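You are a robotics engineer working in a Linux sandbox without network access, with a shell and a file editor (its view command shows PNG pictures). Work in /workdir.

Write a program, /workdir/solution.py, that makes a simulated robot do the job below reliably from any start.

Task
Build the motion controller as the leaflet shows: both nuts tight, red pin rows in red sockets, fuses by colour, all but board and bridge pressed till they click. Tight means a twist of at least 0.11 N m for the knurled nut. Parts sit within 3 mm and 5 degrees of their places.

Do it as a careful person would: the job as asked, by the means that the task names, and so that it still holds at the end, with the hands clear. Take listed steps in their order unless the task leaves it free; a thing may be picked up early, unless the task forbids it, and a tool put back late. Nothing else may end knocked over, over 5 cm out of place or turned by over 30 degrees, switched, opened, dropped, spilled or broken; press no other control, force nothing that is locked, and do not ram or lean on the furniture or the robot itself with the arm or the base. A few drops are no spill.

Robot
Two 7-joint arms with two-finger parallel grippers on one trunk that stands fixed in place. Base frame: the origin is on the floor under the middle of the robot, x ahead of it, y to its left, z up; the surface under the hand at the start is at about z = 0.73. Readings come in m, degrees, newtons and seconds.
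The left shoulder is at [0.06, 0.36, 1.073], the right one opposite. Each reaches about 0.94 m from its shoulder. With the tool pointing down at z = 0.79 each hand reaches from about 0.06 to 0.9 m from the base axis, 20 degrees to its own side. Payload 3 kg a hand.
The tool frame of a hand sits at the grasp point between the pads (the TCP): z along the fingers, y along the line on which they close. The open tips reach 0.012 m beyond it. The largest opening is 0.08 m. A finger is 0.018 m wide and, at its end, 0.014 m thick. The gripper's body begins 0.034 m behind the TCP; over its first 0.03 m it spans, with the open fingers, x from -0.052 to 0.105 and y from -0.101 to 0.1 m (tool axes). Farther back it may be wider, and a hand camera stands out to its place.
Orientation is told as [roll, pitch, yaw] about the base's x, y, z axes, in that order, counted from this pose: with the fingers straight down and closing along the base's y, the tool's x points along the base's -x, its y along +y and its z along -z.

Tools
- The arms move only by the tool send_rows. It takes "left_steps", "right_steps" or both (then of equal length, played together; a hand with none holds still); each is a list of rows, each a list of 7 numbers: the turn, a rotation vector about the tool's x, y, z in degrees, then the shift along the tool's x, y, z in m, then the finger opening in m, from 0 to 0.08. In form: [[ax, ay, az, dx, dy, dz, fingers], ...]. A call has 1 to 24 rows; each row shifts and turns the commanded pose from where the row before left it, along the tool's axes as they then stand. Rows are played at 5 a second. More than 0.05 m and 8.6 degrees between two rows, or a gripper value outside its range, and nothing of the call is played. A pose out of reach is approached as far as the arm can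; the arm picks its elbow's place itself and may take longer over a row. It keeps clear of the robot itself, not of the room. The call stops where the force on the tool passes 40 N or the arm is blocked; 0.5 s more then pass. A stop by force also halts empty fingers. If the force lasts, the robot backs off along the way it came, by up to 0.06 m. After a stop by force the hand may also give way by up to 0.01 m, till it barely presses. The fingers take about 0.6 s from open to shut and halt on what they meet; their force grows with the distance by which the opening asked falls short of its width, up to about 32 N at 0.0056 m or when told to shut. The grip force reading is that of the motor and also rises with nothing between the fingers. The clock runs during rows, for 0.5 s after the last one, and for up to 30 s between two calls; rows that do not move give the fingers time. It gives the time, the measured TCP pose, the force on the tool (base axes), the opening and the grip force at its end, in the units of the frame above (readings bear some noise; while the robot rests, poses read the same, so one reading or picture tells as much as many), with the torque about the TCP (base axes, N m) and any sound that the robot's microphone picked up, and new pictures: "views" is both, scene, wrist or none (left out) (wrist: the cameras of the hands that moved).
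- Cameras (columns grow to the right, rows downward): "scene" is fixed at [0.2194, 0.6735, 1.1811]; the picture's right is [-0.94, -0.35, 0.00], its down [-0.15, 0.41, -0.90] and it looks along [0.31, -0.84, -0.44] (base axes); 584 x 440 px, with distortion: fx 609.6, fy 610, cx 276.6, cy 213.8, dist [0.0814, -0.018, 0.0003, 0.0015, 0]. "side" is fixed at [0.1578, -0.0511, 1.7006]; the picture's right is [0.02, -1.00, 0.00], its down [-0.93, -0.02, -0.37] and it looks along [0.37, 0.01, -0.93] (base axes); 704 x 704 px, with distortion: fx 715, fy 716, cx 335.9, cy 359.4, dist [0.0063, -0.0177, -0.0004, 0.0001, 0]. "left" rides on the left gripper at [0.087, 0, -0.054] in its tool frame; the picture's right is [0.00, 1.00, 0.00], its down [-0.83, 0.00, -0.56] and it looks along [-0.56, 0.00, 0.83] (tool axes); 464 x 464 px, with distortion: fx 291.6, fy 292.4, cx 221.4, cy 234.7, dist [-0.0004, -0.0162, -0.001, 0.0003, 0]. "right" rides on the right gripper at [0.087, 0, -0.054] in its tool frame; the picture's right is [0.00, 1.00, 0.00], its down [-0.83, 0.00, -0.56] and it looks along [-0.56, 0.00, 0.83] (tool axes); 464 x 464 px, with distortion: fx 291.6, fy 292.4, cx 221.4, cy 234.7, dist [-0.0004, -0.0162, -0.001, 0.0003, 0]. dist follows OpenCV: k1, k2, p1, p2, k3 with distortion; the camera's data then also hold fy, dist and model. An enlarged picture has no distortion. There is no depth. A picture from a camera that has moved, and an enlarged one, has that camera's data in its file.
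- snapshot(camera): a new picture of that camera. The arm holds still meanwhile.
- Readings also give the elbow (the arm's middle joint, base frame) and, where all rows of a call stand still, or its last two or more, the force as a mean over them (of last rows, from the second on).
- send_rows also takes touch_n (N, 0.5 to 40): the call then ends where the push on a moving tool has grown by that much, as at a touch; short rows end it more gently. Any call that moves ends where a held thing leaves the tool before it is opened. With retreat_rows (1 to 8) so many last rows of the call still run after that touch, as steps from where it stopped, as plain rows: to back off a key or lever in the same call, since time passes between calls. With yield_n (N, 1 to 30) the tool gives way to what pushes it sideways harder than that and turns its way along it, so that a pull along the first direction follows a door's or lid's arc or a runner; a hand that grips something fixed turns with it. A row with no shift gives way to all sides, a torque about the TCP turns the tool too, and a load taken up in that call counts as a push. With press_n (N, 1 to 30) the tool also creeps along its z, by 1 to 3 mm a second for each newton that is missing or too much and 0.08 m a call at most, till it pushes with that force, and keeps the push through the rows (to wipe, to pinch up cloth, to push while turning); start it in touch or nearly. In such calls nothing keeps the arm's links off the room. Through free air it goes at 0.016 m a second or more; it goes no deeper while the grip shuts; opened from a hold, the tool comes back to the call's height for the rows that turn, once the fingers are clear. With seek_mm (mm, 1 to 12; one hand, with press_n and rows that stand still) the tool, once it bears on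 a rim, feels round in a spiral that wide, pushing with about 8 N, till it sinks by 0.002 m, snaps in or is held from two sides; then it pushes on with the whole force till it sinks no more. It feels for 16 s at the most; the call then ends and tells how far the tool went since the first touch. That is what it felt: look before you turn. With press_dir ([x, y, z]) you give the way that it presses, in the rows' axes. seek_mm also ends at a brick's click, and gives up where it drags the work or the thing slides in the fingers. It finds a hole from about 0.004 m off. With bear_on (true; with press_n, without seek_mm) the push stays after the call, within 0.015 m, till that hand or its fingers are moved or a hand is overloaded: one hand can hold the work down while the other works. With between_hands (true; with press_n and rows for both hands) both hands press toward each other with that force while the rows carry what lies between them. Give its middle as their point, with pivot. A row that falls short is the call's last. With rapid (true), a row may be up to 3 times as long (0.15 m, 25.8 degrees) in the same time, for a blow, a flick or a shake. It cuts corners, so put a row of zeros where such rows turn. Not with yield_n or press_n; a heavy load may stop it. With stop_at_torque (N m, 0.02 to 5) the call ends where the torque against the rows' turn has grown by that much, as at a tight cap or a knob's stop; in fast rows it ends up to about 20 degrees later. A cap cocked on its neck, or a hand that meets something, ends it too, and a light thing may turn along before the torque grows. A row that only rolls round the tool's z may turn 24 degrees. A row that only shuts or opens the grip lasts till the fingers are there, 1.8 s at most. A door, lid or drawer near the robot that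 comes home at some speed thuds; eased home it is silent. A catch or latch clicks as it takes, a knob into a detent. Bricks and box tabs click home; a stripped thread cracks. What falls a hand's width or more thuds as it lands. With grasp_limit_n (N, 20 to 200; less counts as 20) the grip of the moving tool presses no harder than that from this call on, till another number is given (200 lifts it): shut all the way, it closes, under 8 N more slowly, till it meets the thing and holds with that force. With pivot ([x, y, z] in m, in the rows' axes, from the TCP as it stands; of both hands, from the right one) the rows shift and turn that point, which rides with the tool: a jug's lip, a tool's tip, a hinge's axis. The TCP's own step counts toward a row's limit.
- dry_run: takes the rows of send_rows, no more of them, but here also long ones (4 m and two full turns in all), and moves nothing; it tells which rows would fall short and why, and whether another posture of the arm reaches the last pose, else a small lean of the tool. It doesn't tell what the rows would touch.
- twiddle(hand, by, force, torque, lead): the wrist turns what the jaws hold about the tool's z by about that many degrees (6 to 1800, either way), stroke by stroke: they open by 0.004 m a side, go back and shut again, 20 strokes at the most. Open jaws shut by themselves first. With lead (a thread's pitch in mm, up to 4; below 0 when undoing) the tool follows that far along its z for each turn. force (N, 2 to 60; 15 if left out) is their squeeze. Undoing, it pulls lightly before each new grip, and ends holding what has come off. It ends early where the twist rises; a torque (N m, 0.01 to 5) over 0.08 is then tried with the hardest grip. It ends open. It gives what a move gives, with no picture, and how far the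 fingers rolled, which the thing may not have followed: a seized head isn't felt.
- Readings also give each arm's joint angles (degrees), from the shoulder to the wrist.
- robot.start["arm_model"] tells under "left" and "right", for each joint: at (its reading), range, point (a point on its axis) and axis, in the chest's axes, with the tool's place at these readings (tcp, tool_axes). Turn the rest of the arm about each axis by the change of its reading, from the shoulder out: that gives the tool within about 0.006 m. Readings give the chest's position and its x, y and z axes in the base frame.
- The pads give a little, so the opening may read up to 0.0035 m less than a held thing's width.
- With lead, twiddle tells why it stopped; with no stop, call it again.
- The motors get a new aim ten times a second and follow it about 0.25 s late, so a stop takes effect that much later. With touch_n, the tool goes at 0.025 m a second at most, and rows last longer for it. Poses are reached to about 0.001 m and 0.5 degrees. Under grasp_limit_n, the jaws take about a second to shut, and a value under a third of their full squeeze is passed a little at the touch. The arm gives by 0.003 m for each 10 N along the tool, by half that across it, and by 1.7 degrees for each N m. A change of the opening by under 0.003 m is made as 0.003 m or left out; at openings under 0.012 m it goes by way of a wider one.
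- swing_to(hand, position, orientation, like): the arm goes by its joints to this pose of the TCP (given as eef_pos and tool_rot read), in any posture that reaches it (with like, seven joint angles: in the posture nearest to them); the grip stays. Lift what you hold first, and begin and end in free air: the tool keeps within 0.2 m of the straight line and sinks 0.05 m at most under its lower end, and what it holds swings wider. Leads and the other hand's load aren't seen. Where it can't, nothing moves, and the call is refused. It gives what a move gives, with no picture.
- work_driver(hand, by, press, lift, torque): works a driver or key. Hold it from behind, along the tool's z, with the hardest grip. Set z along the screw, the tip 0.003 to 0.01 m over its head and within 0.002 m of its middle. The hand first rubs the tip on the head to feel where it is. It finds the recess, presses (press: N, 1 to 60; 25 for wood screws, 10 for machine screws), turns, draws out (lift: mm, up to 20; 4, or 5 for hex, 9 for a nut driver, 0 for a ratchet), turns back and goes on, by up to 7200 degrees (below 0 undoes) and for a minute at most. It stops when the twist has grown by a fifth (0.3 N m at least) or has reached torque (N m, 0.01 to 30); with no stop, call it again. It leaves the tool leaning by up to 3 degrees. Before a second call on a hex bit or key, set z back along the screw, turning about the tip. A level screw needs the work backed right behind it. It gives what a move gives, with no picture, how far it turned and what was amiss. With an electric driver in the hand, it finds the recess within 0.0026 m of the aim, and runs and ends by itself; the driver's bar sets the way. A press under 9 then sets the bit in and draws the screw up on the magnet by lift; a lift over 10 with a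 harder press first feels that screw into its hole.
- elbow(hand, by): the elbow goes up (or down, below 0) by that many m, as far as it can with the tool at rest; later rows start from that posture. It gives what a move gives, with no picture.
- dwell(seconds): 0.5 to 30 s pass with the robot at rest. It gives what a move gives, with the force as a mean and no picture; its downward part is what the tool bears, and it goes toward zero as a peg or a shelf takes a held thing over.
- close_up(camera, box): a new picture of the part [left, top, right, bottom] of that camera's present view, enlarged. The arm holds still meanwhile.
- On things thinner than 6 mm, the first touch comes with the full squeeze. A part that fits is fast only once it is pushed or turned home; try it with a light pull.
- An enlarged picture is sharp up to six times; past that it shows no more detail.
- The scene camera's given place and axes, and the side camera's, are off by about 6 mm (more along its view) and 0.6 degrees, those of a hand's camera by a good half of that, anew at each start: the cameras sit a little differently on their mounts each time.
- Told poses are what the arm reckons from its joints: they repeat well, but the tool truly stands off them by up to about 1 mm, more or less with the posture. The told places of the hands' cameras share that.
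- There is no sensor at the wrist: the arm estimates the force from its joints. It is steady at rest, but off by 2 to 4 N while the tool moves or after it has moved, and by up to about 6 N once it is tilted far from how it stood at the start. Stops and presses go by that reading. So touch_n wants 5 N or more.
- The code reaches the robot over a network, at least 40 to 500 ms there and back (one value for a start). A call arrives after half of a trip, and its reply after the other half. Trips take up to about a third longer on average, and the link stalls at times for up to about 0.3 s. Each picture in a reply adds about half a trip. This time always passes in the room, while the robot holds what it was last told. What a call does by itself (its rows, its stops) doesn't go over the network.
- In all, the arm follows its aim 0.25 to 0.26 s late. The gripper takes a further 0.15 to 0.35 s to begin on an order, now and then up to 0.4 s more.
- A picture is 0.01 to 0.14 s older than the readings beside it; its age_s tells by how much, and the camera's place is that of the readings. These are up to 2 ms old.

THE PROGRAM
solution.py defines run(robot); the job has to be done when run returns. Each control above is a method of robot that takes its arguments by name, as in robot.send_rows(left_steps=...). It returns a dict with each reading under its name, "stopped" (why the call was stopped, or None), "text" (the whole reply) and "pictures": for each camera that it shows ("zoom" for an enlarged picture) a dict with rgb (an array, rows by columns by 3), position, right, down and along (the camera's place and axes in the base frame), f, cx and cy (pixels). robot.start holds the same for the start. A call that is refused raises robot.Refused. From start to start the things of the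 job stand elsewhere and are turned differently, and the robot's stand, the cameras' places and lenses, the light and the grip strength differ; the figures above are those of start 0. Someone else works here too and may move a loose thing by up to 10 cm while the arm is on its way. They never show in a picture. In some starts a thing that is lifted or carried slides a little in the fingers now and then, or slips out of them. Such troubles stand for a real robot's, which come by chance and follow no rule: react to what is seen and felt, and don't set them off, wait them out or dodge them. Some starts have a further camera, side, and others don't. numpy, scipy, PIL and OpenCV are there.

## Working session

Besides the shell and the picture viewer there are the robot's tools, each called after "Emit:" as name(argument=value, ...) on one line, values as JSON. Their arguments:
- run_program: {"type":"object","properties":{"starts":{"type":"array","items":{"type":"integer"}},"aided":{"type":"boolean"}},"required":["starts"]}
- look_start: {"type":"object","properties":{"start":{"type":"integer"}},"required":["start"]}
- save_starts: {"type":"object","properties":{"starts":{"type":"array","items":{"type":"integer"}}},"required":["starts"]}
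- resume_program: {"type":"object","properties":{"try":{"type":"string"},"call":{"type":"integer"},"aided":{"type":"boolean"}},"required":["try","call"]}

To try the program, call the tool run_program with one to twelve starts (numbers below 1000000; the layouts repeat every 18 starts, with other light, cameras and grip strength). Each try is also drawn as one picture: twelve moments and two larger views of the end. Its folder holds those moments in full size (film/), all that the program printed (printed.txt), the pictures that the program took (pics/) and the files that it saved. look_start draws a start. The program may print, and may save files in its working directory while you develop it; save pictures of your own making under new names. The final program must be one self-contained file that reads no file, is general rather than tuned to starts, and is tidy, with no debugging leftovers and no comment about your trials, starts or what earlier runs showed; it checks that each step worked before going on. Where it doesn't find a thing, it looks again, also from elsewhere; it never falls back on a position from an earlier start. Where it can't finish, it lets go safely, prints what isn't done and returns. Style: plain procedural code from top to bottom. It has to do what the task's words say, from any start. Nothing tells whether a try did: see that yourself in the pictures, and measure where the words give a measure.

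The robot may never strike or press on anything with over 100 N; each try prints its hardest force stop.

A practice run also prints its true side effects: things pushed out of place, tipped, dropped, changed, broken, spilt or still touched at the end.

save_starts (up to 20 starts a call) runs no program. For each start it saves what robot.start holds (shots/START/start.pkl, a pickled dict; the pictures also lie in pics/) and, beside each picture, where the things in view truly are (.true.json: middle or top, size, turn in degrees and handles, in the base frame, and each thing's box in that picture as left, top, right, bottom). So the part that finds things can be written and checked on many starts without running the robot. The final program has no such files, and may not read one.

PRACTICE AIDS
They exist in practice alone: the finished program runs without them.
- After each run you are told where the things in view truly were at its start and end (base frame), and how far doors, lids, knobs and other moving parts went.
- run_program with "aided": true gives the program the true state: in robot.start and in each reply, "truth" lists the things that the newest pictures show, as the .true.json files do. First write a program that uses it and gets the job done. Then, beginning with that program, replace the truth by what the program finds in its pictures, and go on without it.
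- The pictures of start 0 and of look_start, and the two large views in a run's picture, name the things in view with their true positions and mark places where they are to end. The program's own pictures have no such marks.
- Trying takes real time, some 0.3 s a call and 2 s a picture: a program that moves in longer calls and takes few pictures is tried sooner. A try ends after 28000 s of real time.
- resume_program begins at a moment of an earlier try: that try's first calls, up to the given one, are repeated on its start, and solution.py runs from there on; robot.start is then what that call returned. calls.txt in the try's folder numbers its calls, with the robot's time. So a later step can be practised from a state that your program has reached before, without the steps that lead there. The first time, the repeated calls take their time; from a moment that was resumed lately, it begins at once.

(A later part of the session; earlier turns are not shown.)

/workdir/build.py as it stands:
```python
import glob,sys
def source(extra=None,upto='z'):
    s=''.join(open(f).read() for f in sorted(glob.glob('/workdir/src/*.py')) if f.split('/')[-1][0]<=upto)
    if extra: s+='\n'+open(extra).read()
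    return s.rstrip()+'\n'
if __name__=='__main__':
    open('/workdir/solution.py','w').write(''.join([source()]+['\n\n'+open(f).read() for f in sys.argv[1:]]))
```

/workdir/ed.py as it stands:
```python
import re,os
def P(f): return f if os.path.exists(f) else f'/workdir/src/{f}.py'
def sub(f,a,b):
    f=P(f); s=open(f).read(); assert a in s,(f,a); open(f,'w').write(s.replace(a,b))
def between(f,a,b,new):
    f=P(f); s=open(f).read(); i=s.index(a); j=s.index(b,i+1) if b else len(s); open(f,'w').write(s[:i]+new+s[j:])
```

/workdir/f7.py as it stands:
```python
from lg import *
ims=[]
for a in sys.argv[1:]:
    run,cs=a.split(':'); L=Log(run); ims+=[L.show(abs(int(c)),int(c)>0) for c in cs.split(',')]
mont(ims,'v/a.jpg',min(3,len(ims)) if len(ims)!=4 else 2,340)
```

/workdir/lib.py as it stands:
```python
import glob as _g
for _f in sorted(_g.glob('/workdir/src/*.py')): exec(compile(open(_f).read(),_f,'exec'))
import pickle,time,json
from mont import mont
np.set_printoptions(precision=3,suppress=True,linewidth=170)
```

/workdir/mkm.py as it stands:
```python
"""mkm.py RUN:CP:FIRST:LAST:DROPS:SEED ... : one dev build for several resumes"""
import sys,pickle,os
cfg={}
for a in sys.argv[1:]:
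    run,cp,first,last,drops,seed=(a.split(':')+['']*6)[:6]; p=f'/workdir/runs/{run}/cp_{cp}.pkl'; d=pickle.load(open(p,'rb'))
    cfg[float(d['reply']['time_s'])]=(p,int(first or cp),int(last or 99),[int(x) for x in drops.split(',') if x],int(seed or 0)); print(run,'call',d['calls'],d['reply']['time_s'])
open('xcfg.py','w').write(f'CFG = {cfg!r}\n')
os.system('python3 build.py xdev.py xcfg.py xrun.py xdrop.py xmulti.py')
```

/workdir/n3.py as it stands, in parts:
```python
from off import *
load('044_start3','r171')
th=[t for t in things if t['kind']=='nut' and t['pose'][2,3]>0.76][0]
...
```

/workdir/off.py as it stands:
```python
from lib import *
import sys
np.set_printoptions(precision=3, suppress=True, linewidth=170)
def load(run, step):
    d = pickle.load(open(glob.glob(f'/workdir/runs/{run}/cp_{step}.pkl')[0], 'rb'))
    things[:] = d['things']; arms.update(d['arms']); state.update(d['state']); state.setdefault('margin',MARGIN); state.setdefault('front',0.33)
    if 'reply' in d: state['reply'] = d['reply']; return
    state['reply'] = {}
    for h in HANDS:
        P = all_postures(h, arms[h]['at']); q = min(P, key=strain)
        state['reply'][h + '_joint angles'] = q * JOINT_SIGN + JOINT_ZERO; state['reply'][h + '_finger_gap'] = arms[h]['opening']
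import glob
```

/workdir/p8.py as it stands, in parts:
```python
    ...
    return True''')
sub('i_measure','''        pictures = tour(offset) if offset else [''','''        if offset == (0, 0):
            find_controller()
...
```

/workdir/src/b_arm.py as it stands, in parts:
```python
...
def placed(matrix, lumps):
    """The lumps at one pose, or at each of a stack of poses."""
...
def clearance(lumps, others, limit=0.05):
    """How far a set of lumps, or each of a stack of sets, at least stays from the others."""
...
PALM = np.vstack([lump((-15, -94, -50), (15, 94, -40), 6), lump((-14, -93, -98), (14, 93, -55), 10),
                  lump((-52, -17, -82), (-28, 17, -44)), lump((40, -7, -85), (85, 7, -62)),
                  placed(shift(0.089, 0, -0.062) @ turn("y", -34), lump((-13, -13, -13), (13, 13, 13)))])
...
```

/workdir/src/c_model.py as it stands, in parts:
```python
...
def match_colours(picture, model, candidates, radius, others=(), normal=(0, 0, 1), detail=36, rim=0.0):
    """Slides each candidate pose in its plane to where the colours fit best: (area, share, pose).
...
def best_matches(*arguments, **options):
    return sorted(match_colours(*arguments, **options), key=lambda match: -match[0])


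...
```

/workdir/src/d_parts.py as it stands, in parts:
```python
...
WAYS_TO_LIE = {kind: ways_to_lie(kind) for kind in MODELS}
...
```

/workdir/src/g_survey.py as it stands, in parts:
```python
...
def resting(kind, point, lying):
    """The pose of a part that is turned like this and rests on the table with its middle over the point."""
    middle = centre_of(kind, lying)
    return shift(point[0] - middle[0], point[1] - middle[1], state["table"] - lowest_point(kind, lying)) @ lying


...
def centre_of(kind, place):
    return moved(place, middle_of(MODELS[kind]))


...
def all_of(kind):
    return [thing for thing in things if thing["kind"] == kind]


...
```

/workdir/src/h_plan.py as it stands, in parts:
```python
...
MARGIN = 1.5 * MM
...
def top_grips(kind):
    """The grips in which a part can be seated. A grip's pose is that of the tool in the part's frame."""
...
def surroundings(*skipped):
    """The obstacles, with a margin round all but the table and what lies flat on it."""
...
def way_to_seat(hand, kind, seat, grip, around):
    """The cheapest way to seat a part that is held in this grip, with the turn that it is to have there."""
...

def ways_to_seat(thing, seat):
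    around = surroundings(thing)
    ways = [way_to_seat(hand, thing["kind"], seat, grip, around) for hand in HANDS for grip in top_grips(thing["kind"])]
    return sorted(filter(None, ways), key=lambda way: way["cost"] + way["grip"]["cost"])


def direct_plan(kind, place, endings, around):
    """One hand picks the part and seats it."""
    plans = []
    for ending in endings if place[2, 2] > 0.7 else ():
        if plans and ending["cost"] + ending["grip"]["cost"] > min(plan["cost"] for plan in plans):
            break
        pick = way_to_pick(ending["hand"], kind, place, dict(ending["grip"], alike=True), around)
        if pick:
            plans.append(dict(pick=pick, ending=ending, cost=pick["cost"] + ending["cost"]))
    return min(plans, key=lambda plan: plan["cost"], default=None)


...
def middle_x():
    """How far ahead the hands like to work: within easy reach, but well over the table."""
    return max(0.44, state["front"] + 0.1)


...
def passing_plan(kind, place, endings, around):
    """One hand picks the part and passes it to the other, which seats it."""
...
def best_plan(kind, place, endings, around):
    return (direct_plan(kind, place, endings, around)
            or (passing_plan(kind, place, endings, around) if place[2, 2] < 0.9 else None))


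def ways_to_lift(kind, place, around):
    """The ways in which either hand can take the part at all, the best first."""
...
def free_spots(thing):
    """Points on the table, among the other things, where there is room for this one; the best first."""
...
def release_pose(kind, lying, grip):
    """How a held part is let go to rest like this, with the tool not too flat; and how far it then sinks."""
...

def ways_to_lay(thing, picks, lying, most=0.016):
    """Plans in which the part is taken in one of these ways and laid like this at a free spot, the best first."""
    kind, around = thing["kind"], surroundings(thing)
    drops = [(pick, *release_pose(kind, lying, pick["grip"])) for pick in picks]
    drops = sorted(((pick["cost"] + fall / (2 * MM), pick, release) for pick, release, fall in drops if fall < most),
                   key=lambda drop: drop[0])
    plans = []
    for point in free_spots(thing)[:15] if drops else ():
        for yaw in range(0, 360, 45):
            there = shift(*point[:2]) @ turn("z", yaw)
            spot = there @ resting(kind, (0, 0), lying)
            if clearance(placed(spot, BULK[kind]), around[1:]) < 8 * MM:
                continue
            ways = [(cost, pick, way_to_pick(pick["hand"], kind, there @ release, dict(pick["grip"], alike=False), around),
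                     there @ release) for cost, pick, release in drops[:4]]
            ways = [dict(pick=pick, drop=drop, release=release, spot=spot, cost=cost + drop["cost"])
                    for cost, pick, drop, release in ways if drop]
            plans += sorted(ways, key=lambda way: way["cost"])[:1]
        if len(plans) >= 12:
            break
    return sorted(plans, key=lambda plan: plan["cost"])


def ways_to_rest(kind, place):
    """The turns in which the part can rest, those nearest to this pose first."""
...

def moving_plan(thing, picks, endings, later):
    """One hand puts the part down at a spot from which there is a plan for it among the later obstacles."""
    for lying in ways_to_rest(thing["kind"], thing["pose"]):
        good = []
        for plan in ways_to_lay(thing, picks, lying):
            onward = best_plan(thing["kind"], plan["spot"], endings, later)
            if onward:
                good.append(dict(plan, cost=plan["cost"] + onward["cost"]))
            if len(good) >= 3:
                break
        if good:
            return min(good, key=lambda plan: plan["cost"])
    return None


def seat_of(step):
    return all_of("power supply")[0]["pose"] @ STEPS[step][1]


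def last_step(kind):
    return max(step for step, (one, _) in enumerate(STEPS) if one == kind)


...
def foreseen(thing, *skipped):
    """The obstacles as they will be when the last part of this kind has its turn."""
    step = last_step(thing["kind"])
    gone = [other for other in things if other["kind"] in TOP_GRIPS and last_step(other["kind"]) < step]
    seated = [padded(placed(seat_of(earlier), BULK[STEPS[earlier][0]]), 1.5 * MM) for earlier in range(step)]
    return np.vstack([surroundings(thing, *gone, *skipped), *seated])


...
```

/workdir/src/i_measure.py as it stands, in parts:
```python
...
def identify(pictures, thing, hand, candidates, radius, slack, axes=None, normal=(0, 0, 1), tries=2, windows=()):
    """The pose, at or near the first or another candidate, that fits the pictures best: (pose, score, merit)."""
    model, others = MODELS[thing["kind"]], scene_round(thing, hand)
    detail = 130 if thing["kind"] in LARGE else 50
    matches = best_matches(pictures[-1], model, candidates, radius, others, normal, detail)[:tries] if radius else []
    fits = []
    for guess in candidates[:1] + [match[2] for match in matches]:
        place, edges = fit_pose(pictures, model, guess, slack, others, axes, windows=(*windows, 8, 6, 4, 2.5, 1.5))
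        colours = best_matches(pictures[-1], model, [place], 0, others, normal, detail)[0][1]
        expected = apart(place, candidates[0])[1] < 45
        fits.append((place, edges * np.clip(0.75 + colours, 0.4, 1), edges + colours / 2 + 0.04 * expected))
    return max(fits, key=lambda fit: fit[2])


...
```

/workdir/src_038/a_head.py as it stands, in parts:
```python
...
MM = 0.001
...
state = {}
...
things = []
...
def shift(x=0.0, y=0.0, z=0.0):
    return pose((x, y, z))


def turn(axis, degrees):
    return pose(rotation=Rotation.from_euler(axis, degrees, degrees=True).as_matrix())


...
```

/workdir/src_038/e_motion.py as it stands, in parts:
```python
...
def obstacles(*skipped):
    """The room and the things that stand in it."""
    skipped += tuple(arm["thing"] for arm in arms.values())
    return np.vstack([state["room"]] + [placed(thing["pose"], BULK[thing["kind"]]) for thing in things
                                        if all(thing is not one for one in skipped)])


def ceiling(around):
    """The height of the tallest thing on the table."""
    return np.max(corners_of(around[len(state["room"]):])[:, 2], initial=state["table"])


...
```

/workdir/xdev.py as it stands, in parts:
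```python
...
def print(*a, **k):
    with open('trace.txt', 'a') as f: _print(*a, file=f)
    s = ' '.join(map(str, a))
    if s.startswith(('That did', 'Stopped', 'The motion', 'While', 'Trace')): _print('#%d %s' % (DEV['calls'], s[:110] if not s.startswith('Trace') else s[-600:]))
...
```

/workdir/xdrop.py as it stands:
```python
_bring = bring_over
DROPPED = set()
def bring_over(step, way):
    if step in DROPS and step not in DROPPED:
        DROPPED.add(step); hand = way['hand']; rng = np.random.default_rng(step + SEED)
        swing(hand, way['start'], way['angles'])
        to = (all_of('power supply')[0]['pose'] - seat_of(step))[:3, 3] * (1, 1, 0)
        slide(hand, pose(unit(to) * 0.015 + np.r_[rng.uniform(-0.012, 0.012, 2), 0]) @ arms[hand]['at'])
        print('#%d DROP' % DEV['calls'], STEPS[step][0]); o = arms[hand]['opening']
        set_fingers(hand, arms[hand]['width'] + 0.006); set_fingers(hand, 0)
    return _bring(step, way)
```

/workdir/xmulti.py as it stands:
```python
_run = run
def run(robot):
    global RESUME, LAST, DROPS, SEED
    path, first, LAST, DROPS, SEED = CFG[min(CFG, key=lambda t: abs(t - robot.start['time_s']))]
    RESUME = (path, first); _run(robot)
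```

```bash
cd /workdir && export OMP_NUM_THREADS=1 && cp -r src src_044 && python3 - <<'E'
from ed import *
sub('i_measure','''    matches = best_matches(pictures[-1], model, candidates, radius, others, normal, detail)[:tries] if radius else []
    fits = []
    for guess in candidates[:1] + [match[2] for match in matches]:
''','''    matches = match_colours(pictures[-1], model, candidates, radius, others, normal, detail) if radius else []
    ranks = np.argsort([-match[0] for match in matches])
    fits = []
    for guess in candidates[:1] + [matches[index][2] for rank, index in enumerate(ranks) if rank < tries or index == 0]:
''')
sub('i_measure','colours = best_matches(pictures[-1], model, [place], 0','colours = match_colours(pictures[-1], model, [place], 0')
between('h_plan','def ways_to_lay(','    plans = []\n    for point in free_spots','''def ways_to_lay(thing, picks, lying, most=0.016):
    """Plans in which the part is taken in one of these ways and laid like this at a free spot, the best first."""
    kind, around = thing["kind"], surroundings(thing)
    drops = []
    for pick in picks:
        release, fall = release_pose(kind, lying, pick["grip"])
        palm = placed(shift(middle_x()) @ release @ pick["grip"]["pose"], PALM)
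        if fall < most and clearance(palm, around[:1]) > 3 * MM:
            drops.append((pick["cost"] + fall / (2 * MM), pick, release))
    drops.sort(key=lambda drop: drop[0])
''')
between('h_plan','def moving_plan(','def seat_of(','''def moving_plan(thing, picks, endings, later):
    """One hand puts the part down at a spot from which there is a plan for it among the later obstacles.

    Where there is none, it lays the part down as nearly upright as it can, to go on from there.
    """
    halfway = []
    for lying in ways_to_rest(thing["kind"], thing["pose"]):
        plans, good = ways_to_lay(thing, picks, lying), []
        halfway += plans[:1]
        for plan in plans:
            onward = best_plan(thing["kind"], plan["spot"], endings, later)
            if onward:
                good.append(dict(plan, cost=plan["cost"] + onward["cost"]))
            if len(good) >= 3:
                break
        if good:
            return min(good, key=lambda plan: plan["cost"])
    return min(halfway, key=lambda plan: plan["cost"] - 10 * plan["spot"][2, 2], default=None)


''')
E
grep -n "best_matches" src/*.py
cat > n4.py <<'E'
from off import *
# every kind, every way to lie, on the open table: how many moves till there is a plan
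load('044_start3','r184'); state['tried']=[]
kinds=sys.argv[1:]
for kind in [k.replace('_',' ') for k in kinds]:
    th=[t for t in things if t['kind']==kind and not t['seated']][0]; keep=th['pose']
    end=ways_to_seat(th,seat_of(last_step(kind))); later=foreseen(th); sp=free_spots(th)[0]
    for lying in WAYS_TO_LIE[kind]+['asis']:
        t=time.time()
        th['pose']=keep if isinstance(lying,str) else shift(*sp[:2])@turn('z',70)@resting(kind,(0,0),lying); out=['%.2f'%th['pose'][2,2]]
        for n in range(4):
            p=best_plan(kind,th['pose'],end,surroundings(th))
            if p: out.append('pass' if 'meeting' in p else 'direct'); break
            picks=ways_to_lift(kind,th['pose'],surroundings(th)); p=picks and moving_plan(th,picks,end,later)
            if not p: out.append('STUCK %d'%len(picks)); break
            rel=np.degrees(np.arccos(np.clip(p['release'][2,:3]@p['spot'][2,:3],-1,1)))
            out.append('-> %.2f (tilt %.0f fall %.1f cost %.1f)'%(p['spot'][2,2],rel,(centre_of(kind,p['release'])-centre_of(kind,p['spot']))[2]*1e3,p['cost'])); th['pose']=p['spot']
        print(kind,' '.join(out),'%.0fs'%(time.time()-t),flush=True)
    th['pose']=keep
E
(timeout 560 python3 n4.py nut post fan > n4a.txt 2>&1 &) ; timeout 560 python3 n4.py driver block radio red_fuse > n4b.txt 2>&1; sleep 5; cat n4a.txt n4b.txt
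```

```text
src/c_model.py:230:def best_matches(*arguments, **options):
src/f_look.py:58:    guesses = best_matches(picture, fingers, [pose(way * depth * MM) for depth in range(-9, 10, 3)], 0.009,
src/g_survey.py:102:    scores = [(shown ** 2 * picture["f"], best_matches(picture, MODELS[kind], [place], 0.004 + size / 30, rim=rim))
src/g_survey.py:117:        for _, _, place in best_matches(picture, model, poses, size / 2, detail=90 if size > 0.1 else 36, rim=rim)[:1]:
nut 1.00 -> 1.00 (tilt 0 fall 0.0 cost 0.3) -> 1.00 (tilt 0 fall 0.0 cost 0.3) -> 1.00 (tilt 0 fall 0.0 cost 0.3) -> 1.00 (tilt 0 fall 0.0 cost 0.3) 33s
nut 0.53 -> 1.00 (tilt 10 fall 1.0 cost 4.8) -> 1.00 (tilt 0 fall 0.0 cost 0.4) -> 1.00 (tilt 0 fall 0.0 cost 0.3) -> 1.00 (tilt 0 fall 0.0 cost 0.3) 53s
nut 0.00 -> 1.00 (tilt 25 fall 2.2 cost 6.1) -> 1.00 (tilt 0 fall 0.0 cost 0.4) -> 1.00 (tilt 0 fall 0.0 cost 0.3) -> 1.00 (tilt 0 fall 0.0 cost 0.3) 86s
driver 1.00 direct 0s
driver -0.22 pass 2s
driver -0.22 pass 2s
driver -0.23 pass 2s
driver -0.23 pass 2s
driver -1.00 pass 3s
driver -0.22 pass 1s
block 1.00 direct 0s
block 0.00 pass 1s
block 0.00 pass 2s
block 0.00 pass 1s
block 0.00 pass 1s
block -1.00 pass 2s
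block -0.00 -> 0.00 (tilt 0 fall 0.0 cost 5.8) pass 4s
radio 1.00 direct 0s
radio 0.04 -> 1.00 (tilt 25 fall 3.8 cost 6.9) direct 5s
radio 0.04 -> 1.00 (tilt 10 fall 4.6 cost 7.2) direct 5s
radio 0.00 -> 1.00 (tilt 40 fall 3.2 cost 8.2) direct 5s
radio 0.00 -> 1.00 (tilt 25 fall 2.6 cost 8.0) direct 5s
radio -0.55 -> 1.00 (tilt 55 fall 5.2 cost 10.8) direct 9s
radio -0.55 -> 1.00 (tilt 55 fall 5.2 cost 11.2) direct 9s
radio -1.00 -> 0.00 (tilt 25 fall 2.9 cost 6.9) -> 1.00 (tilt 55 fall 2.0 cost 9.2) direct 18s
radio 1.00 direct 0s
red fuse 0.04 -> 0.04 (tilt 0 fall 0.0 cost 2.8) -> 0.04 (tilt 0 fall 0.0 cost 2.7) -> 0.04 (tilt 0 fall 0.0 cost 2.7) -> 0.04 (tilt 0 fall 0.0 cost 2.7) 21s
red fuse 0.03 -> 0.03 (tilt 0 fall 0.0 cost 1.1) -> 0.03 (tilt 0 fall 0.0 cost 0.7) -> 0.03 (tilt 0 fall 0.0 cost 0.7) -> 0.03 (tilt 0 fall 0.0 cost 0.7) 29s
red fuse -1.00 -> 0.03 (tilt 27 fall 3.4 cost 6.1) -> 0.03 (tilt 0 fall 0.0 cost 0.8) -> 0.03 (tilt 0 fall 0.0 cost 0.6) -> 0.03 (tilt 0 fall 0.0 cost 0.6) 32s
red fuse 0.03 -> 0.04 (tilt 0 fall 0.0 cost 10.4) -> 0.04 (tilt 0 fall 0.0 cost 2.9) -> 0.04 (tilt 0 fall 0.0 cost 2.7) -> 0.04 (tilt 0 fall 0.0 cost 2.7) 18s
```

```bash
cd /workdir && export OMP_NUM_THREADS=1 && cat n4a.txt; pkill -f n4.py; cat > n5.py <<'E'
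from off import *
load('044_start3','r184'); state['tried']=[]
S=all_of('power supply')[0]['pose']
for t in all_of('nut'):
    print(t['pose'][:3,3],t['seated'],t['lost'],[len(ways_to_seat(t,seat_of(s))) for s in (1,2)], free_spots(t)[0])
    sp=free_spots(t)[0]; end=ways_to_seat(t,seat_of(2))
    for yaw in (0,70):
        place=shift(*sp[:2])@turn('z',yaw)@resting('nut',(0,0),WAYS_TO_LIE['nut'][0])
        print(yaw,direct_plan('nut',place,end,surroundings(t)) is not None, direct_plan('nut',place,end,foreseen(t)) is not None)
print(state['margin'],ceiling(obstacles()))
E
python3 n5.py
```

```text
nut 1.00 -> 1.00 (tilt 0 fall 0.0 cost 0.3) -> 1.00 (tilt 0 fall 0.0 cost 0.3) -> 1.00 (tilt 0 fall 0.0 cost 0.3) -> 1.00 (tilt 0 fall 0.0 cost 0.3) 33s
nut 0.53 -> 1.00 (tilt 10 fall 1.0 cost 4.8) -> 1.00 (tilt 0 fall 0.0 cost 0.4) -> 1.00 (tilt 0 fall 0.0 cost 0.3) -> 1.00 (tilt 0 fall 0.0 cost 0.3) 53s
nut 0.00 -> 1.00 (tilt 25 fall 2.2 cost 6.1) -> 1.00 (tilt 0 fall 0.0 cost 0.4) -> 1.00 (tilt 0 fall 0.0 cost 0.3) -> 1.00 (tilt 0 fall 0.0 cost 0.3) 86s
[ 0.51  -0.121  0.783] False True [0, 0] [ 0.398 -0.02   0.75 ]
0 False False
70 False False
[ 0.555 -0.274  0.73 ] False False [0, 0] [ 0.398 -0.02   0.75 ]
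0 False False
70 False False
0.003 0.793663535157878
```

```bash
cd /workdir && export OMP_NUM_THREADS=1 && python3 - <<'E'
from ed import *
between('h_plan','def ways_to_seat(','def direct_plan(','''def ways_to_seat(thing, seat):
    kind, ways = thing["kind"], []
    for around in (surroundings(thing), obstacles(thing)):
        ways = ways or list(filter(None, [way_to_seat(hand, kind, seat, grip, around)
                                          for hand in HANDS for grip in top_grips(kind)]))
    return sorted(ways, key=lambda way: way["cost"] + way["grip"]["cost"])


''')
sub('n4.py',"state['tried']=[]","state['tried']=[]; state['margin']=MARGIN\nif 'nut' not in sys.argv: things[:]=[t for t in things if not (t['kind']=='nut' and t['pose'][2,3]>0.76)]")
E
(timeout 560 python3 n4.py nut > n4a.txt 2>&1 &) ; timeout 560 python3 n4.py red_fuse post fan > n4b.txt 2>&1; sleep 20; cat n4a.txt n4b.txt
```

```text
nut 1.00 direct 0s
nut 0.53 -> 1.00 (tilt 10 fall 1.0 cost 5.9) direct 14s
red fuse 0.04 pass 2s
red fuse 0.03 pass 1s
red fuse -1.00 pass 3s
red fuse 0.03 -> 0.04 (tilt 0 fall 0.0 cost 15.6) pass 3s
post 1.00 direct 0s
post 0.00 pass 1s
post -1.00 pass 9s
post 1.00 direct 0s
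fan 1.00 direct 0s
fan 0.00 pass 2s
fan -1.00 pass 4s
fan 1.00 direct 0s
```

```bash
cd /workdir && sleep 100; cat n4a.txt; pgrep -f n4.py; python3 mkm.py 044_start3:r149:1:5:2,3,4:3 038_start6:1:1:6:1,2,4,5:4
```

```text
nut 1.00 direct 0s
nut 0.53 -> 1.00 (tilt 10 fall 1.0 cost 5.9) direct 14s
nut 0.00 -> 1.00 (tilt 25 fall 2.2 cost 6.9) direct 42s
25126
25128
044_start3 call 149 261.4
038_start6 call 57 75.7
```

```bash
cd /workdir && export OMP_NUM_THREADS=1 && pkill -f n4.py; python3 - <<'E'
from ed import *
sub('h_plan','''    return (direct_plan(kind, place, endings, around)
            or (passing_plan(kind, place, endings, around) if place[2, 2] < 0.9 else None))
''','''    """The way to the seat with one hand, else with two; a nut is too short for two hands."""
    plan = direct_plan(kind, place, endings, around)
    if plan is None and place[2, 2] < 0.9 and kind != "nut":
        return passing_plan(kind, place, endings, around)
    return plan
''')
E
timeout 500 python3 n4.py nut;  python3 mkm.py 044_start3:r149:1:5:2,3,4:3 038_start6:1:1:6:1,2,4,5:4
```

```text
nut 1.00 direct 0s
nut 0.53 -> 1.00 (tilt 10 fall 1.0 cost 5.9) direct 8s
nut 0.00 -> 1.00 (tilt 25 fall 2.2 cost 6.9) direct 19s
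nut -1.00 -> 0.00 (tilt 40 fall 2.4 cost 7.1) -> 1.00 (tilt 55 fall 2.9 cost 10.0) direct 44s
nut -0.00 -> 1.00 (tilt 10 fall 1.1 cost 8.7) direct 21s
044_start3 call 149 261.4
038_start6 call 57 75.7
```

Emit:
resume_program(try="044_start3", call=149)

```text
start 3: the program ran to its end; ended at 992 s after 390 calls; force stops 0; side effects: none; picture: runs/045_start3/film.png
truly, at the start (base frame, m): power supply middle [0.561, -0.141, 0.755], turned -17.0 degrees; control board middle [0.615, 0.079, 0.742], turned -103.0 degrees; fan bridge middle [0.377, -0.118, 0.736], turned -87.0 degrees; stepper driver middle [0.449, 0.059, 0.737], turned 119.0 degrees; stepper driver middle [0.447, 0.276, 0.737], turned -82.0 degrees; stepper driver middle [0.384, 0.217, 0.737], turned -97.0 degrees; stepper driver middle [0.487, 0.14, 0.737], turned -149.0 degrees; stepper driver middle [0.501, 0.247, 0.737], turned -74.0 degrees; stepper driver middle [0.45, 0.186, 0.737], turned -44.0 degrees; radio module middle [0.354, -0.342, 0.738], turned 84.0 degrees; ten amp fuse middle [0.681, -0.449, 0.733], turned 62.0 degrees; fifteen amp fuse middle [0.573, -0.317, 0.733], turned -100.0 degrees; twenty amp fuse middle [0.709, -0.363, 0.733], turned -25.0 degrees; terminal block middle [0.78, -0.423, 0.736], turned -70.0 degrees; terminal block middle [0.519, -0.339, 0.736], turned -51.0 degrees; terminal block middle [0.392, -0.259, 0.736], turned -138.0 degrees
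truly, at the end (base frame, m): power supply middle [0.561, -0.141, 0.755], turned -17.0 degrees; control board middle [0.562, -0.138, 0.782], turned -17.0 degrees; fan bridge middle [0.636, 0.06, 0.736], turned 0.0 degrees; stepper driver middle [0.449, 0.059, 0.737], turned 119.0 degrees; stepper driver middle [0.514, -0.09, 0.787], turned -18.0 degrees; stepper driver middle [0.384, 0.217, 0.737], turned -97.0 degrees; stepper driver middle [0.537, -0.097, 0.787], turned -17.0 degrees; stepper driver middle [0.501, 0.247, 0.737], turned -74.0 degrees; stepper driver middle [0.45, 0.186, 0.737], turned -44.0 degrees; radio module middle [0.354, -0.342, 0.738], turned 84.0 degrees; ten amp fuse middle [0.681, -0.449, 0.733], turned 62.0 degrees; fifteen amp fuse middle [0.573, -0.317, 0.733], turned -100.0 degrees; twenty amp fuse middle [0.709, -0.363, 0.733], turned -25.0 degrees; terminal block middle [0.78, -0.423, 0.736], turned -70.0 degrees; terminal block middle [0.519, -0.339, 0.736], turned -51.0 degrees; terminal block middle [0.392, -0.259, 0.736], turned -138.0 degrees
#264 That did not work: the nut has left the hand.
#407 That did not work: the driver has left the hand.
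#485 That did not work: the driver has left the hand.
#537 The motion controller is built.
```

Emit:
resume_program(try="038_start6", call=57)

```text
start 6: the program ran to its end; ended at 1169 s after 603 calls; force stops 5, the hardest at 71 N; side effects: none; picture: runs/046_start6/film.png
truly, at the start (base frame, m): power supply middle [0.566, -0.247, 0.755], turned 89.0 degrees; control board middle [0.542, -0.023, 0.742], turned -94.0 degrees; fan bridge middle [0.411, -0.253, 0.736], turned 113.0 degrees; stepper driver middle [0.688, -0.036, 0.737], turned -12.0 degrees; stepper driver middle [0.432, -0.028, 0.737], turned -147.0 degrees; stepper driver middle [0.452, 0.065, 0.737], turned -41.0 degrees; stepper driver middle [0.432, -0.095, 0.737], turned -24.0 degrees; stepper driver middle [0.317, -0.19, 0.737], turned 35.0 degrees; stepper driver middle [0.325, -0.314, 0.737], turned -83.0 degrees; radio module middle [0.53, -0.525, 0.738], turned -5.0 degrees; ten amp fuse middle [0.572, -0.537, 0.733], turned -3.0 degrees; fifteen amp fuse middle [0.662, -0.377, 0.733], turned -77.0 degrees; twenty amp fuse middle [0.646, -0.481, 0.733], turned -58.0 degrees; terminal block middle [0.601, -0.579, 0.736], turned 119.0 degrees; terminal block middle [0.524, -0.403, 0.736], turned -45.0 degrees; terminal block middle [0.372, -0.461, 0.736], turned -157.0 degrees
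truly, at the end (base frame, m): power supply middle [0.566, -0.251, 0.755], turned 88.0 degrees; control board middle [0.564, -0.251, 0.782], turned 88.0 degrees; fan bridge middle [0.411, -0.253, 0.736], turned 113.0 degrees; stepper driver middle [0.688, -0.036, 0.737], turned -12.0 degrees; stepper driver middle [0.532, -0.262, 0.787], turned 89.0 degrees; stepper driver middle [0.452, 0.065, 0.737], turned -41.0 degrees; stepper driver middle [0.432, -0.095, 0.737], turned -24.0 degrees; stepper driver middle [0.531, -0.286, 0.787], turned 88.0 degrees; stepper driver middle [0.531, -0.31, 0.787], turned 88.0 degrees; radio module middle [0.53, -0.525, 0.738], turned -5.0 degrees; ten amp fuse middle [0.572, -0.537, 0.733], turned -3.0 degrees; fifteen amp fuse middle [0.662, -0.377, 0.733], turned -77.0 degrees; twenty amp fuse middle [0.646, -0.481, 0.733], turned -58.0 degrees; terminal block middle [0.601, -0.579, 0.736], turned 119.0 degrees; terminal block middle [0.524, -0.403, 0.736], turned -45.0 degrees; terminal block middle [0.372, -0.461, 0.736], turned -157.0 degrees
#71 That did not work: the nut has left the hand.
#314 That did not work: the nut has left the hand.
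#499 That did not work: the driver has left the hand.
#579 That did not work: the driver has left the hand.
#601 That did not work: the driver has left the hand.
#658 The motion controller is built.
```

```bash
cd /workdir; grep -v -E "measure_anew (left|right)|measure_held|measure_controller|find_controller|shut gap|closed gap" runs/046_start6/trace.txt | cut -c1-150 | sed -n 1,110p
```

```text
#57 t=76 cpu=1 pick nut at [0.531, -0.4827, 0.73] up 1.00 right cost 0.1 w 17.8
  #60 measure_loose right [ 1.4  0.2 -0.   0.   0.1 -4.7] 0.86
  #62 measure_loose right [-0.3 -0.2  0.8 -0.1  0.2 -2.1] 0.85
#66 t=86 cpu=2 enter 1 nut right
#68 DROP nut
#71 TROUBLE in enter: the nut has left the hand
That did not work: the nut has left the hand.
CHECKPOINT r71 call 71 time 93.1
#72 t=94 cpu=2 find_again nut at [0.5635, -0.3289, 0.73] up 1.00
#81 t=103 cpu=2 measure_anew nut at [0.5635, -0.3289, 0.73] up 1.00
#85 t=109 cpu=6 measure_anew nut at [0.5635, -0.3289, 0.73] up 1.00
#89 t=117 cpu=6 measure_anew nut at [0.5635, -0.3289, 0.73] up 1.00
#122 t=145 cpu=10 measure_anew nut at [0.5635, -0.3289, 0.73] up 1.00
#127 t=155 cpu=11 relocate nut at [0.5902, -0.3228, 0.7688] up 1.00
#127 t=155 cpu=15 pick nut at [0.5902, -0.3228, 0.7688] up 1.00 right cost 2.8 w 17.8
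  #130 measure_loose right [ 0.3  0.2 -0.   0.   0.1 -3. ] 0.63
  #132 measure_loose right [ 0.  -0.1 -0.1 -0.   0.1  0.6] 0.63
#136 t=168 cpu=15 put_down [0.527, -0.04, 0.73]
#143 t=180 cpu=16 pick nut at [0.5266, -0.04, 0.73] up 1.00 right cost 0.1 w 17.8
  #146 measure_loose right [-2.5 -1.  -0.1  0.  -0.  -0. ] 0.52
  #148 measure_loose right [ 0.  -0.1 -0.6  0.  -0.1  0.4] 0.40
#152 t=188 cpu=16 enter 1 nut right
  #161 send_rows STOPPED: stopped in row 8 (right hand): the force on the tool changed by as much as was asked
  #161 height 6.2 off [-0.3  0.4] F [-0.4 -0.2 -1.2] gap 16.6
  #161 height 6.2 off [-0.3  0.4] F [-0.4 -0.2 -1.2] gap 16.6
#162 t=197 cpu=17 tighten 
  #169 height_seen right [-0. -0. -1.  0.  0.  0.] 0.46
  #169 height_seen right [-0.   0.1  1.6  0.   0.   0. ] 0.35
  #169 height_seen right [ 0.   0.1  3.2 -0.  -0.  -0. ] 0.33
  #169 height_seen right [-0.   0.   3.4 -0.  -0.  -0. ] 0.31
  height seen -0.96
  #171 {'fingers rolled': '30.0', 'strokes': '1'}
  #172 tight False [-0.   0.4 -1.1 -0.2 -0.2 30.5]
  #174 send_rows STOPPED: stopped in row 4 (right hand): the force on the tool passed its limit at 40 N (the readings are from after the stop)
  #177 height_seen right [ 0.3 -0.2  0.6  0.   0.   0. ] 0.46
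  #177 height_seen right [ 0.3 -0.2  0.7  0.   0.   0. ] 0.46
  #177 height_seen right [ 0.  -0.   2.9  0.  -0.  -0. ] 0.29
  #177 height_seen right [ 0.1 -0.1  4.9 -0.   0.  -0. ] 0.22
  height seen 0.65
  #179 {'fingers rolled': '30.0', 'strokes': '1'}
  #180 tight False [-0.8 -0.1  0.1 -0.1 -0.2 30.1]
  #187 height_seen right [-0.  -0.1 -0.3  0.  -0.  -0. ] 0.32
  #187 height_seen right [ 0.  -0.2  2.3 -0.  -0.  -0. ] 0.33
  #187 height_seen right [ 0.  -0.3  2.3  0.   0.  -0. ] 0.34
  #187 height_seen right [ 0.  -0.2  5.1  0.   0.  -0. ] 0.26
  height seen None
  #191 {'fingers rolled': '30.0', 'strokes': '1'}
  #192 tight False [ 0.5  0.1  0.5 -0.1 -0.1 30.2]
  #195 height_seen right [-0.  -0.  -1.5 -0.  -0.  -0. ] 0.44
  #195 height_seen right [ 0.  -0.1  2.5  0.  -0.   0. ] 0.38
  #195 height_seen right [ 0.  -0.   2.6 -0.  -0.  -0. ] 0.34
  #195 height_seen right [-0.  -0.1  4.8  0.   0.   0. ] 0.32
  height seen -1.5
  #197 twiddle STOPPED: the force on the tool passed its limit at 40 N (the readings are from after the stop)
  #197 {'fingers rolled': '0.0', 'strokes': '0'}
  #198 tight False [ 0.6 -0.3  0.   0.  -0.   0.2]
  #202 height_seen right [ 0.   0.1 -0.8 -0.   0.   0. ] 0.47
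  #202 height_seen right [-0.   0.3  1.  -0.  -0.   0. ] 0.50
  #202 height_seen right [ 0.   0.1  3.5 -0.  -0.   0. ] 0.32
  #202 height_seen right [-0.   0.1  3.5 -0.  -0.   0. ] 0.34
  height seen 1.05
  #204 {'fingers rolled': '30.0', 'strokes': '1'}
  #205 tight False [-0.8  0.7 -1.1 -0.  -0.3 30. ]
  #212 send_rows STOPPED: stopped in row 16 (right hand): the force on the tool passed its limit at 40 N (the readings are from after the stop)
  #215 height_seen right [ 0.2 -0.2  0.4  0.   0.  -0. ] 0.51
  #215 height_seen right [ 0.2 -0.2  0.4  0.   0.  -0. ] 0.51
  #215 height_seen right [ 0.1 -0.1  2.7  0.  -0.  -0. ] 0.35
  #215 height_seen right [ 0.1 -0.1  4.6 -0.   0.   0. ] 0.28
  height seen 0.39
  #217 {'fingers rolled': '30.0', 'strokes': '1'}
  #218 tight False [-0.7 -0.6 -1.  -0.   0.1 29.9]
  #220 send_rows STOPPED: stopped in row 16 (right hand): the force on the tool passed its limit at 40 N (the readings are from after the stop)
  #225 height_seen right [-0.  -0.2 -0.1  0.  -0.   0. ] 0.48
  #225 height_seen right [-0.  -0.1  2.2  0.  -0.   0. ] 0.36
  #225 height_seen right [-0.  -0.1  2.2  0.  -0.  -0. ] 0.36
  #225 height_seen right [-0.  -0.2  5.1  0.  -0.   0. ] 0.30
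  height seen -0.08
  #227 {'fingers rolled': '30.0', 'strokes': '1'}
  #228 tight False [-0.8  0.   0.1  0.1  0.2 30.1]
  #231 height_seen right [ 0.  -0.3  0.1  0.   0.   0. ] 0.48
  #231 height_seen right [ 0.  -0.1  2.5  0.  -0.  -0. ] 0.34
  #231 height_seen right [ 0.  -0.1  2.5 -0.   0.  -0. ] 0.37
  #231 height_seen right [-0.  -0.2  4.9  0.  -0.  -0. ] 0.32
  height seen 0.12
  #233 {'fingers rolled': '30.0', 'strokes': '1'}
  #234 tight False [-1.4  0.7  0.   0.1 -0.1 30. ]
  #237 height_seen right [ 0.   0.1 -1.5 -0.  -0.  -0. ] 0.34
  #237 height_seen right [ 0.  -0.1  2.5 -0.  -0.  -0. ] 0.31
  #237 height_seen right [-0.  -0.1  2.6 -0.  -0.  -0. ] 0.32
  #237 height_seen right [-0.  -0.2  5.1  0.  -0.   0. ] 0.27
  height seen None
  #241 {'fingers rolled': '30.0', 'strokes': '1'}
  #242 tight False [ 0.   0.9  0.1 -0.1 -0.2 29.8]
  #246 height_seen right [ 0.   0.1 -0.7  0.   0.   0. ] 0.43
  #246 height_seen right [-0.   0.4  1.1 -0.   0.   0. ] 0.53
  #246 height_seen right [-0.   0.   3.5  0.  -0.   0. ] 0.37
  #246 height_seen right [-0.   0.1  3.5  0.  -0.   0. ] 0.37
  height seen 1.08
  #248 {'fingers rolled': '30.0', 'strokes': '1'}
  #249 tight False [-0.9  0.4 -0.1  0.  -0.  29.8]
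  #256 height_seen right [-0.   0.2 -1.2 -0.  -0.  -0. ] 0.36
  #256 height_seen right [-0.   0.1  2.7 -0.  -0.   0. ] 0.33
  #256 height_seen right [-0.   0.2  2.8 -0.  -0.   0. ] 0.31
  #256 height_seen right [-0.   0.1  3.5 -0.   0.   0. ] 0.31
  height seen None
  #260 {'fingers rolled': '30.0', 'strokes': '1'}
  #261 tight False [-1.6  0.5  0.1 -0.  -0.2 30.2]
  #264 height_seen right [-0.   0.1 -1.2  0.  -0.   0. ] 0.45
  #264 height_seen right [-0.  -0.   1.5  0.  -0.   0. ] 0.37
  #264 height_seen right [-0.   0.1  3.  -0.  -0.   0. ] 0.34
```

```bash
cd /workdir && export OMP_NUM_THREADS=1; sed -n '/#122 t=145/,/#127 t=155/p' runs/046_start6/trace.txt | cut -c1-120; grep -E "STOPPED.*limit|tight True|t=[0-9]+ cpu.*(enter|pick|put_down|relocate)" runs/046_start6/trace.txt | cut -c1-130 | sed -n 8,60p; python3 f7.py 046_start6:124,126,132,148,169,-169
```

```text
#122 t=145 cpu=10 measure_anew nut at [0.5635, -0.3289, 0.73] up 1.00
  #127 measure_anew right [-0.4  1.2 -2.2  0.   0.3  1.2] 0.65
  #127 measure_anew right [  0.   0. -41.   0.   0.   0.] 0.00
  #127 measure_anew right [ -2.7  -5.3 -35.6 -52.   26.5   0. ] 0.00
  #127 measure_anew right [ -4.9   4.9 -32.2  63.6  63.6   0. ] 0.00
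  #127 measure_anew right [  0.   0. -27.   0. 180.   0.] 0.00
#127 t=155 cpu=11 relocate nut at [0.5902, -0.3228, 0.7688] up 1.00
  #174 send_rows STOPPED: stopped in row 4 (right hand): the force on the tool passed its limit at 40 N (the readings are from aft
  #197 twiddle STOPPED: the force on the tool passed its limit at 40 N (the readings are from after the stop)
  #212 send_rows STOPPED: stopped in row 16 (right hand): the force on the tool passed its limit at 40 N (the readings are from af
  #220 send_rows STOPPED: stopped in row 16 (right hand): the force on the tool passed its limit at 40 N (the readings are from af
#300 t=582 cpu=25 pick nut at [0.4574, -0.4121, 0.73] up 1.00 right cost 0.3 w 17.8
#309 t=592 cpu=25 enter 2 nut right
#370 t=660 cpu=35 relocate nut at [0.567, -0.1883, 0.7735] up 1.00
#370 t=660 cpu=41 pick nut at [0.567, -0.1883, 0.7735] up 1.00 right cost 2.2 w 17.8
#379 t=675 cpu=41 put_down [0.527, -0.04, 0.73]
#386 t=687 cpu=42 pick nut at [0.5266, -0.04, 0.73] up 1.00 right cost 0.2 w 17.8
#395 t=696 cpu=42 enter 2 nut right
  #432 tight True [-0.2  0.9  0.4  0.1  0.2  0.3]
#433 t=821 cpu=47 pick driver at [0.321, -0.3088, 0.7387] up -0.22 left cost 2.5 w 20.4
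#459 t=863 cpu=51 enter 3 driver right
#472 t=879 cpu=54 pick driver at [0.3086, -0.1944, 0.7386] up -0.23 left cost 1.6 w 20.4
#494 t=913 cpu=55 enter 4 driver right
#513 t=936 cpu=67 relocate driver at [0.5309, -0.2625, 0.7828] up 1.00
#513 t=936 cpu=69 pick driver at [0.5309, -0.2625, 0.7828] up 1.00 right cost 0.4 w 9.6
#522 t=957 cpu=70 put_down [0.527, 0.0, 0.736]
#529 t=970 cpu=70 pick driver at [0.5266, 0.0, 0.736] up 1.00 right cost 0.2 w 14.8
#538 t=981 cpu=71 enter 4 driver right
#552 t=1000 cpu=73 pick driver at [0.4327, -0.0248, 0.7386] up -0.22 left cost 1.0 w 20.4
#574 t=1028 cpu=74 enter 5 driver right
#593 t=1051 cpu=86 relocate driver at [0.5524, -0.2626, 0.7857] up 0.14
#593 t=1051 cpu=100 pick driver at [0.5524, -0.2626, 0.7857] up 0.14 right cost 5.8 w 26.3
  #601 send_rows STOPPED: stopped in row 2 (right hand): the force on the tool passed its limit at 71 N (the readings are from aft
#601 t=1084 cpu=101 put_down [0.508, -0.015, 0.742]
#622 t=1112 cpu=106 pick driver at [0.5076, -0.02, 0.7413] up -0.20 left cost 0.7 w 15.7
#645 t=1148 cpu=107 enter 5 driver right
```

View /workdir/v/a.jpg

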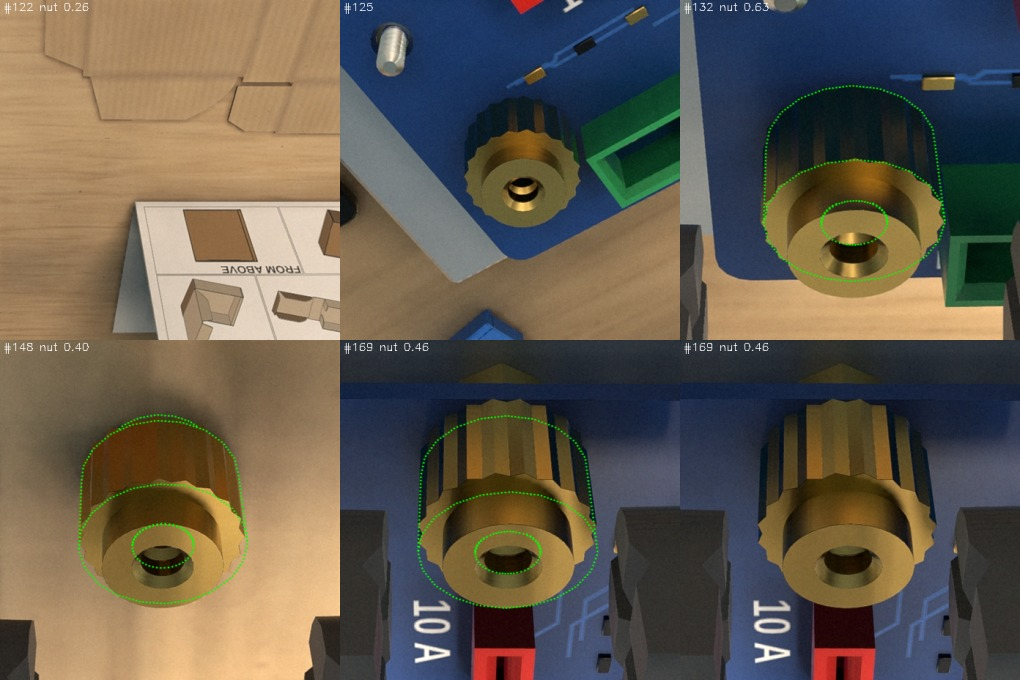

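```bash
cd /workdir && export OMP_NUM_THREADS=1; sed -n '/#593 t=1051 cpu=100/,/#622 t=/p' runs/046_start6/trace.txt | grep -v "measure_anew right" | cut -c1-150; cat f9.py; python3 f7.py 046_start6:591,593,596,598; grep -h measure_loose runs/03[6-8]_start*/trace.txt | wc -l
```

```text
#593 t=1051 cpu=100 pick driver at [0.5524, -0.2626, 0.7857] up 0.14 right cost 5.8 w 26.3
  #596 measure_loose right [ 1.1 -0.2  0.3 -0.  -0.3  0.2] 0.96
  #598 measure_loose right [-0.8  0.7 -0.7  0.3 -0.   0.3] 0.39
  #600 shut gap 24.5 grip 39.3
  #600 closed gap 24.5 grip 39.3
  #601 send_rows STOPPED: stopped in row 2 (right hand): the force on the tool passed its limit at 71 N (the readings are from after the stop)
#601 TROUBLE in pick: the driver has left the hand
#601 TROUBLE in relocate: the driver has left the hand
That did not work: the driver has left the hand.
CHECKPOINT r601 call 601 time 1083.7
#601 t=1084 cpu=101 lay_down right
#601 t=1084 cpu=101 put_down [0.508, -0.015, 0.742]
  #604 measure_held right [-0.1  0.   0.   0.  -0.1  0. ] 0.14
  #604 measure_held right [-7.3  3.6 -0.2  8.  11.   4.5] 0.22
  #606 send_rows STOPPED: stopped in row 8 (right hand): the force on the tool changed by as much as was asked
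#609 t=1097 cpu=101 find_again driver at [0.5084, -0.0146, 0.7422] up -0.01
#618 t=1106 cpu=102 measure_anew driver at [0.5084, -0.0146, 0.7422] up -0.01
#622 t=1112 cpu=106 pick driver at [0.5076, -0.02, 0.7413] up -0.20 left cost 0.7 w 15.7
from lg import *
import off,time
np.set_printoptions(precision=2, suppress=True, linewidth=170)
def test(run,cp,call,kind,near=None):
    L=Log(run); off.load(run,cp); i=L.id(call); pics=[L.pic(i-1),L.pic(i)]
    f=[f for f in L.fits if f['call']==pics[1]['call'] and f['kind']==kind][0]
    thing=min([t for t in all_of(kind) if not t['seated']],key=lambda t:(not t['lost'],np.linalg.norm(t['pose'][:3,3]-f['start'][:3,3]))); thing['pose']=f['start']; centre=centre_of(kind,f['start'])
    for a in arms.values(): a['thing']=None; a['at']=shift(z=2)
    t=time.time(); P=[explained(p,thing) for p in pics]; t1=time.time()-t
    reach=0.01+size_of(kind)/2; pts=strays(kind,P,centre-reach,centre+reach,reach/15); print(kind,(np.array(pts[:2]).reshape(-1,3)-centre)*1000)
    if not pts: return [cv2.resize(bgr(p),(340,340)) for p in pics]+[cv2.cvtColor(cv2.resize(P[1]['shares'][0],(340,340)),8)]
    C=match_freely(kind,P,pts[0]); t2=time.time()-t
    fits=[identify(P,thing,'right',[c],0,(3,3,3,8,8,8),windows=(20,14,10)) for c in C]
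    print(np.array([f[1:] for f in fits]).T,'%.1f %.1f %.1f'%(t1,t2,time.time()-t)); b=max(fits,key=lambda f:f[2])[0]; print(centre_of(kind,b)*1000,b[2,:3])
    return [overlay(cv2.resize(bgr(p),(340,340),interpolation=cv2.INTER_AREA),p,MODELS[kind],b,scene_round(thing,'right')) for p in pics]+[cv2.cvtColor(cv2.resize(P[1]['shares'][0],(340,340)),8)]
if __name__=='__main__':
    ims=[]
    for a in sys.argv[1:]:
        run,cp,call,kind=a.split(':'); ims.append(np.hstack(test(run,cp,int(call),kind.replace('_',' '))))
    cv2.imwrite('v/a.jpg',np.vstack(ims))
387
```

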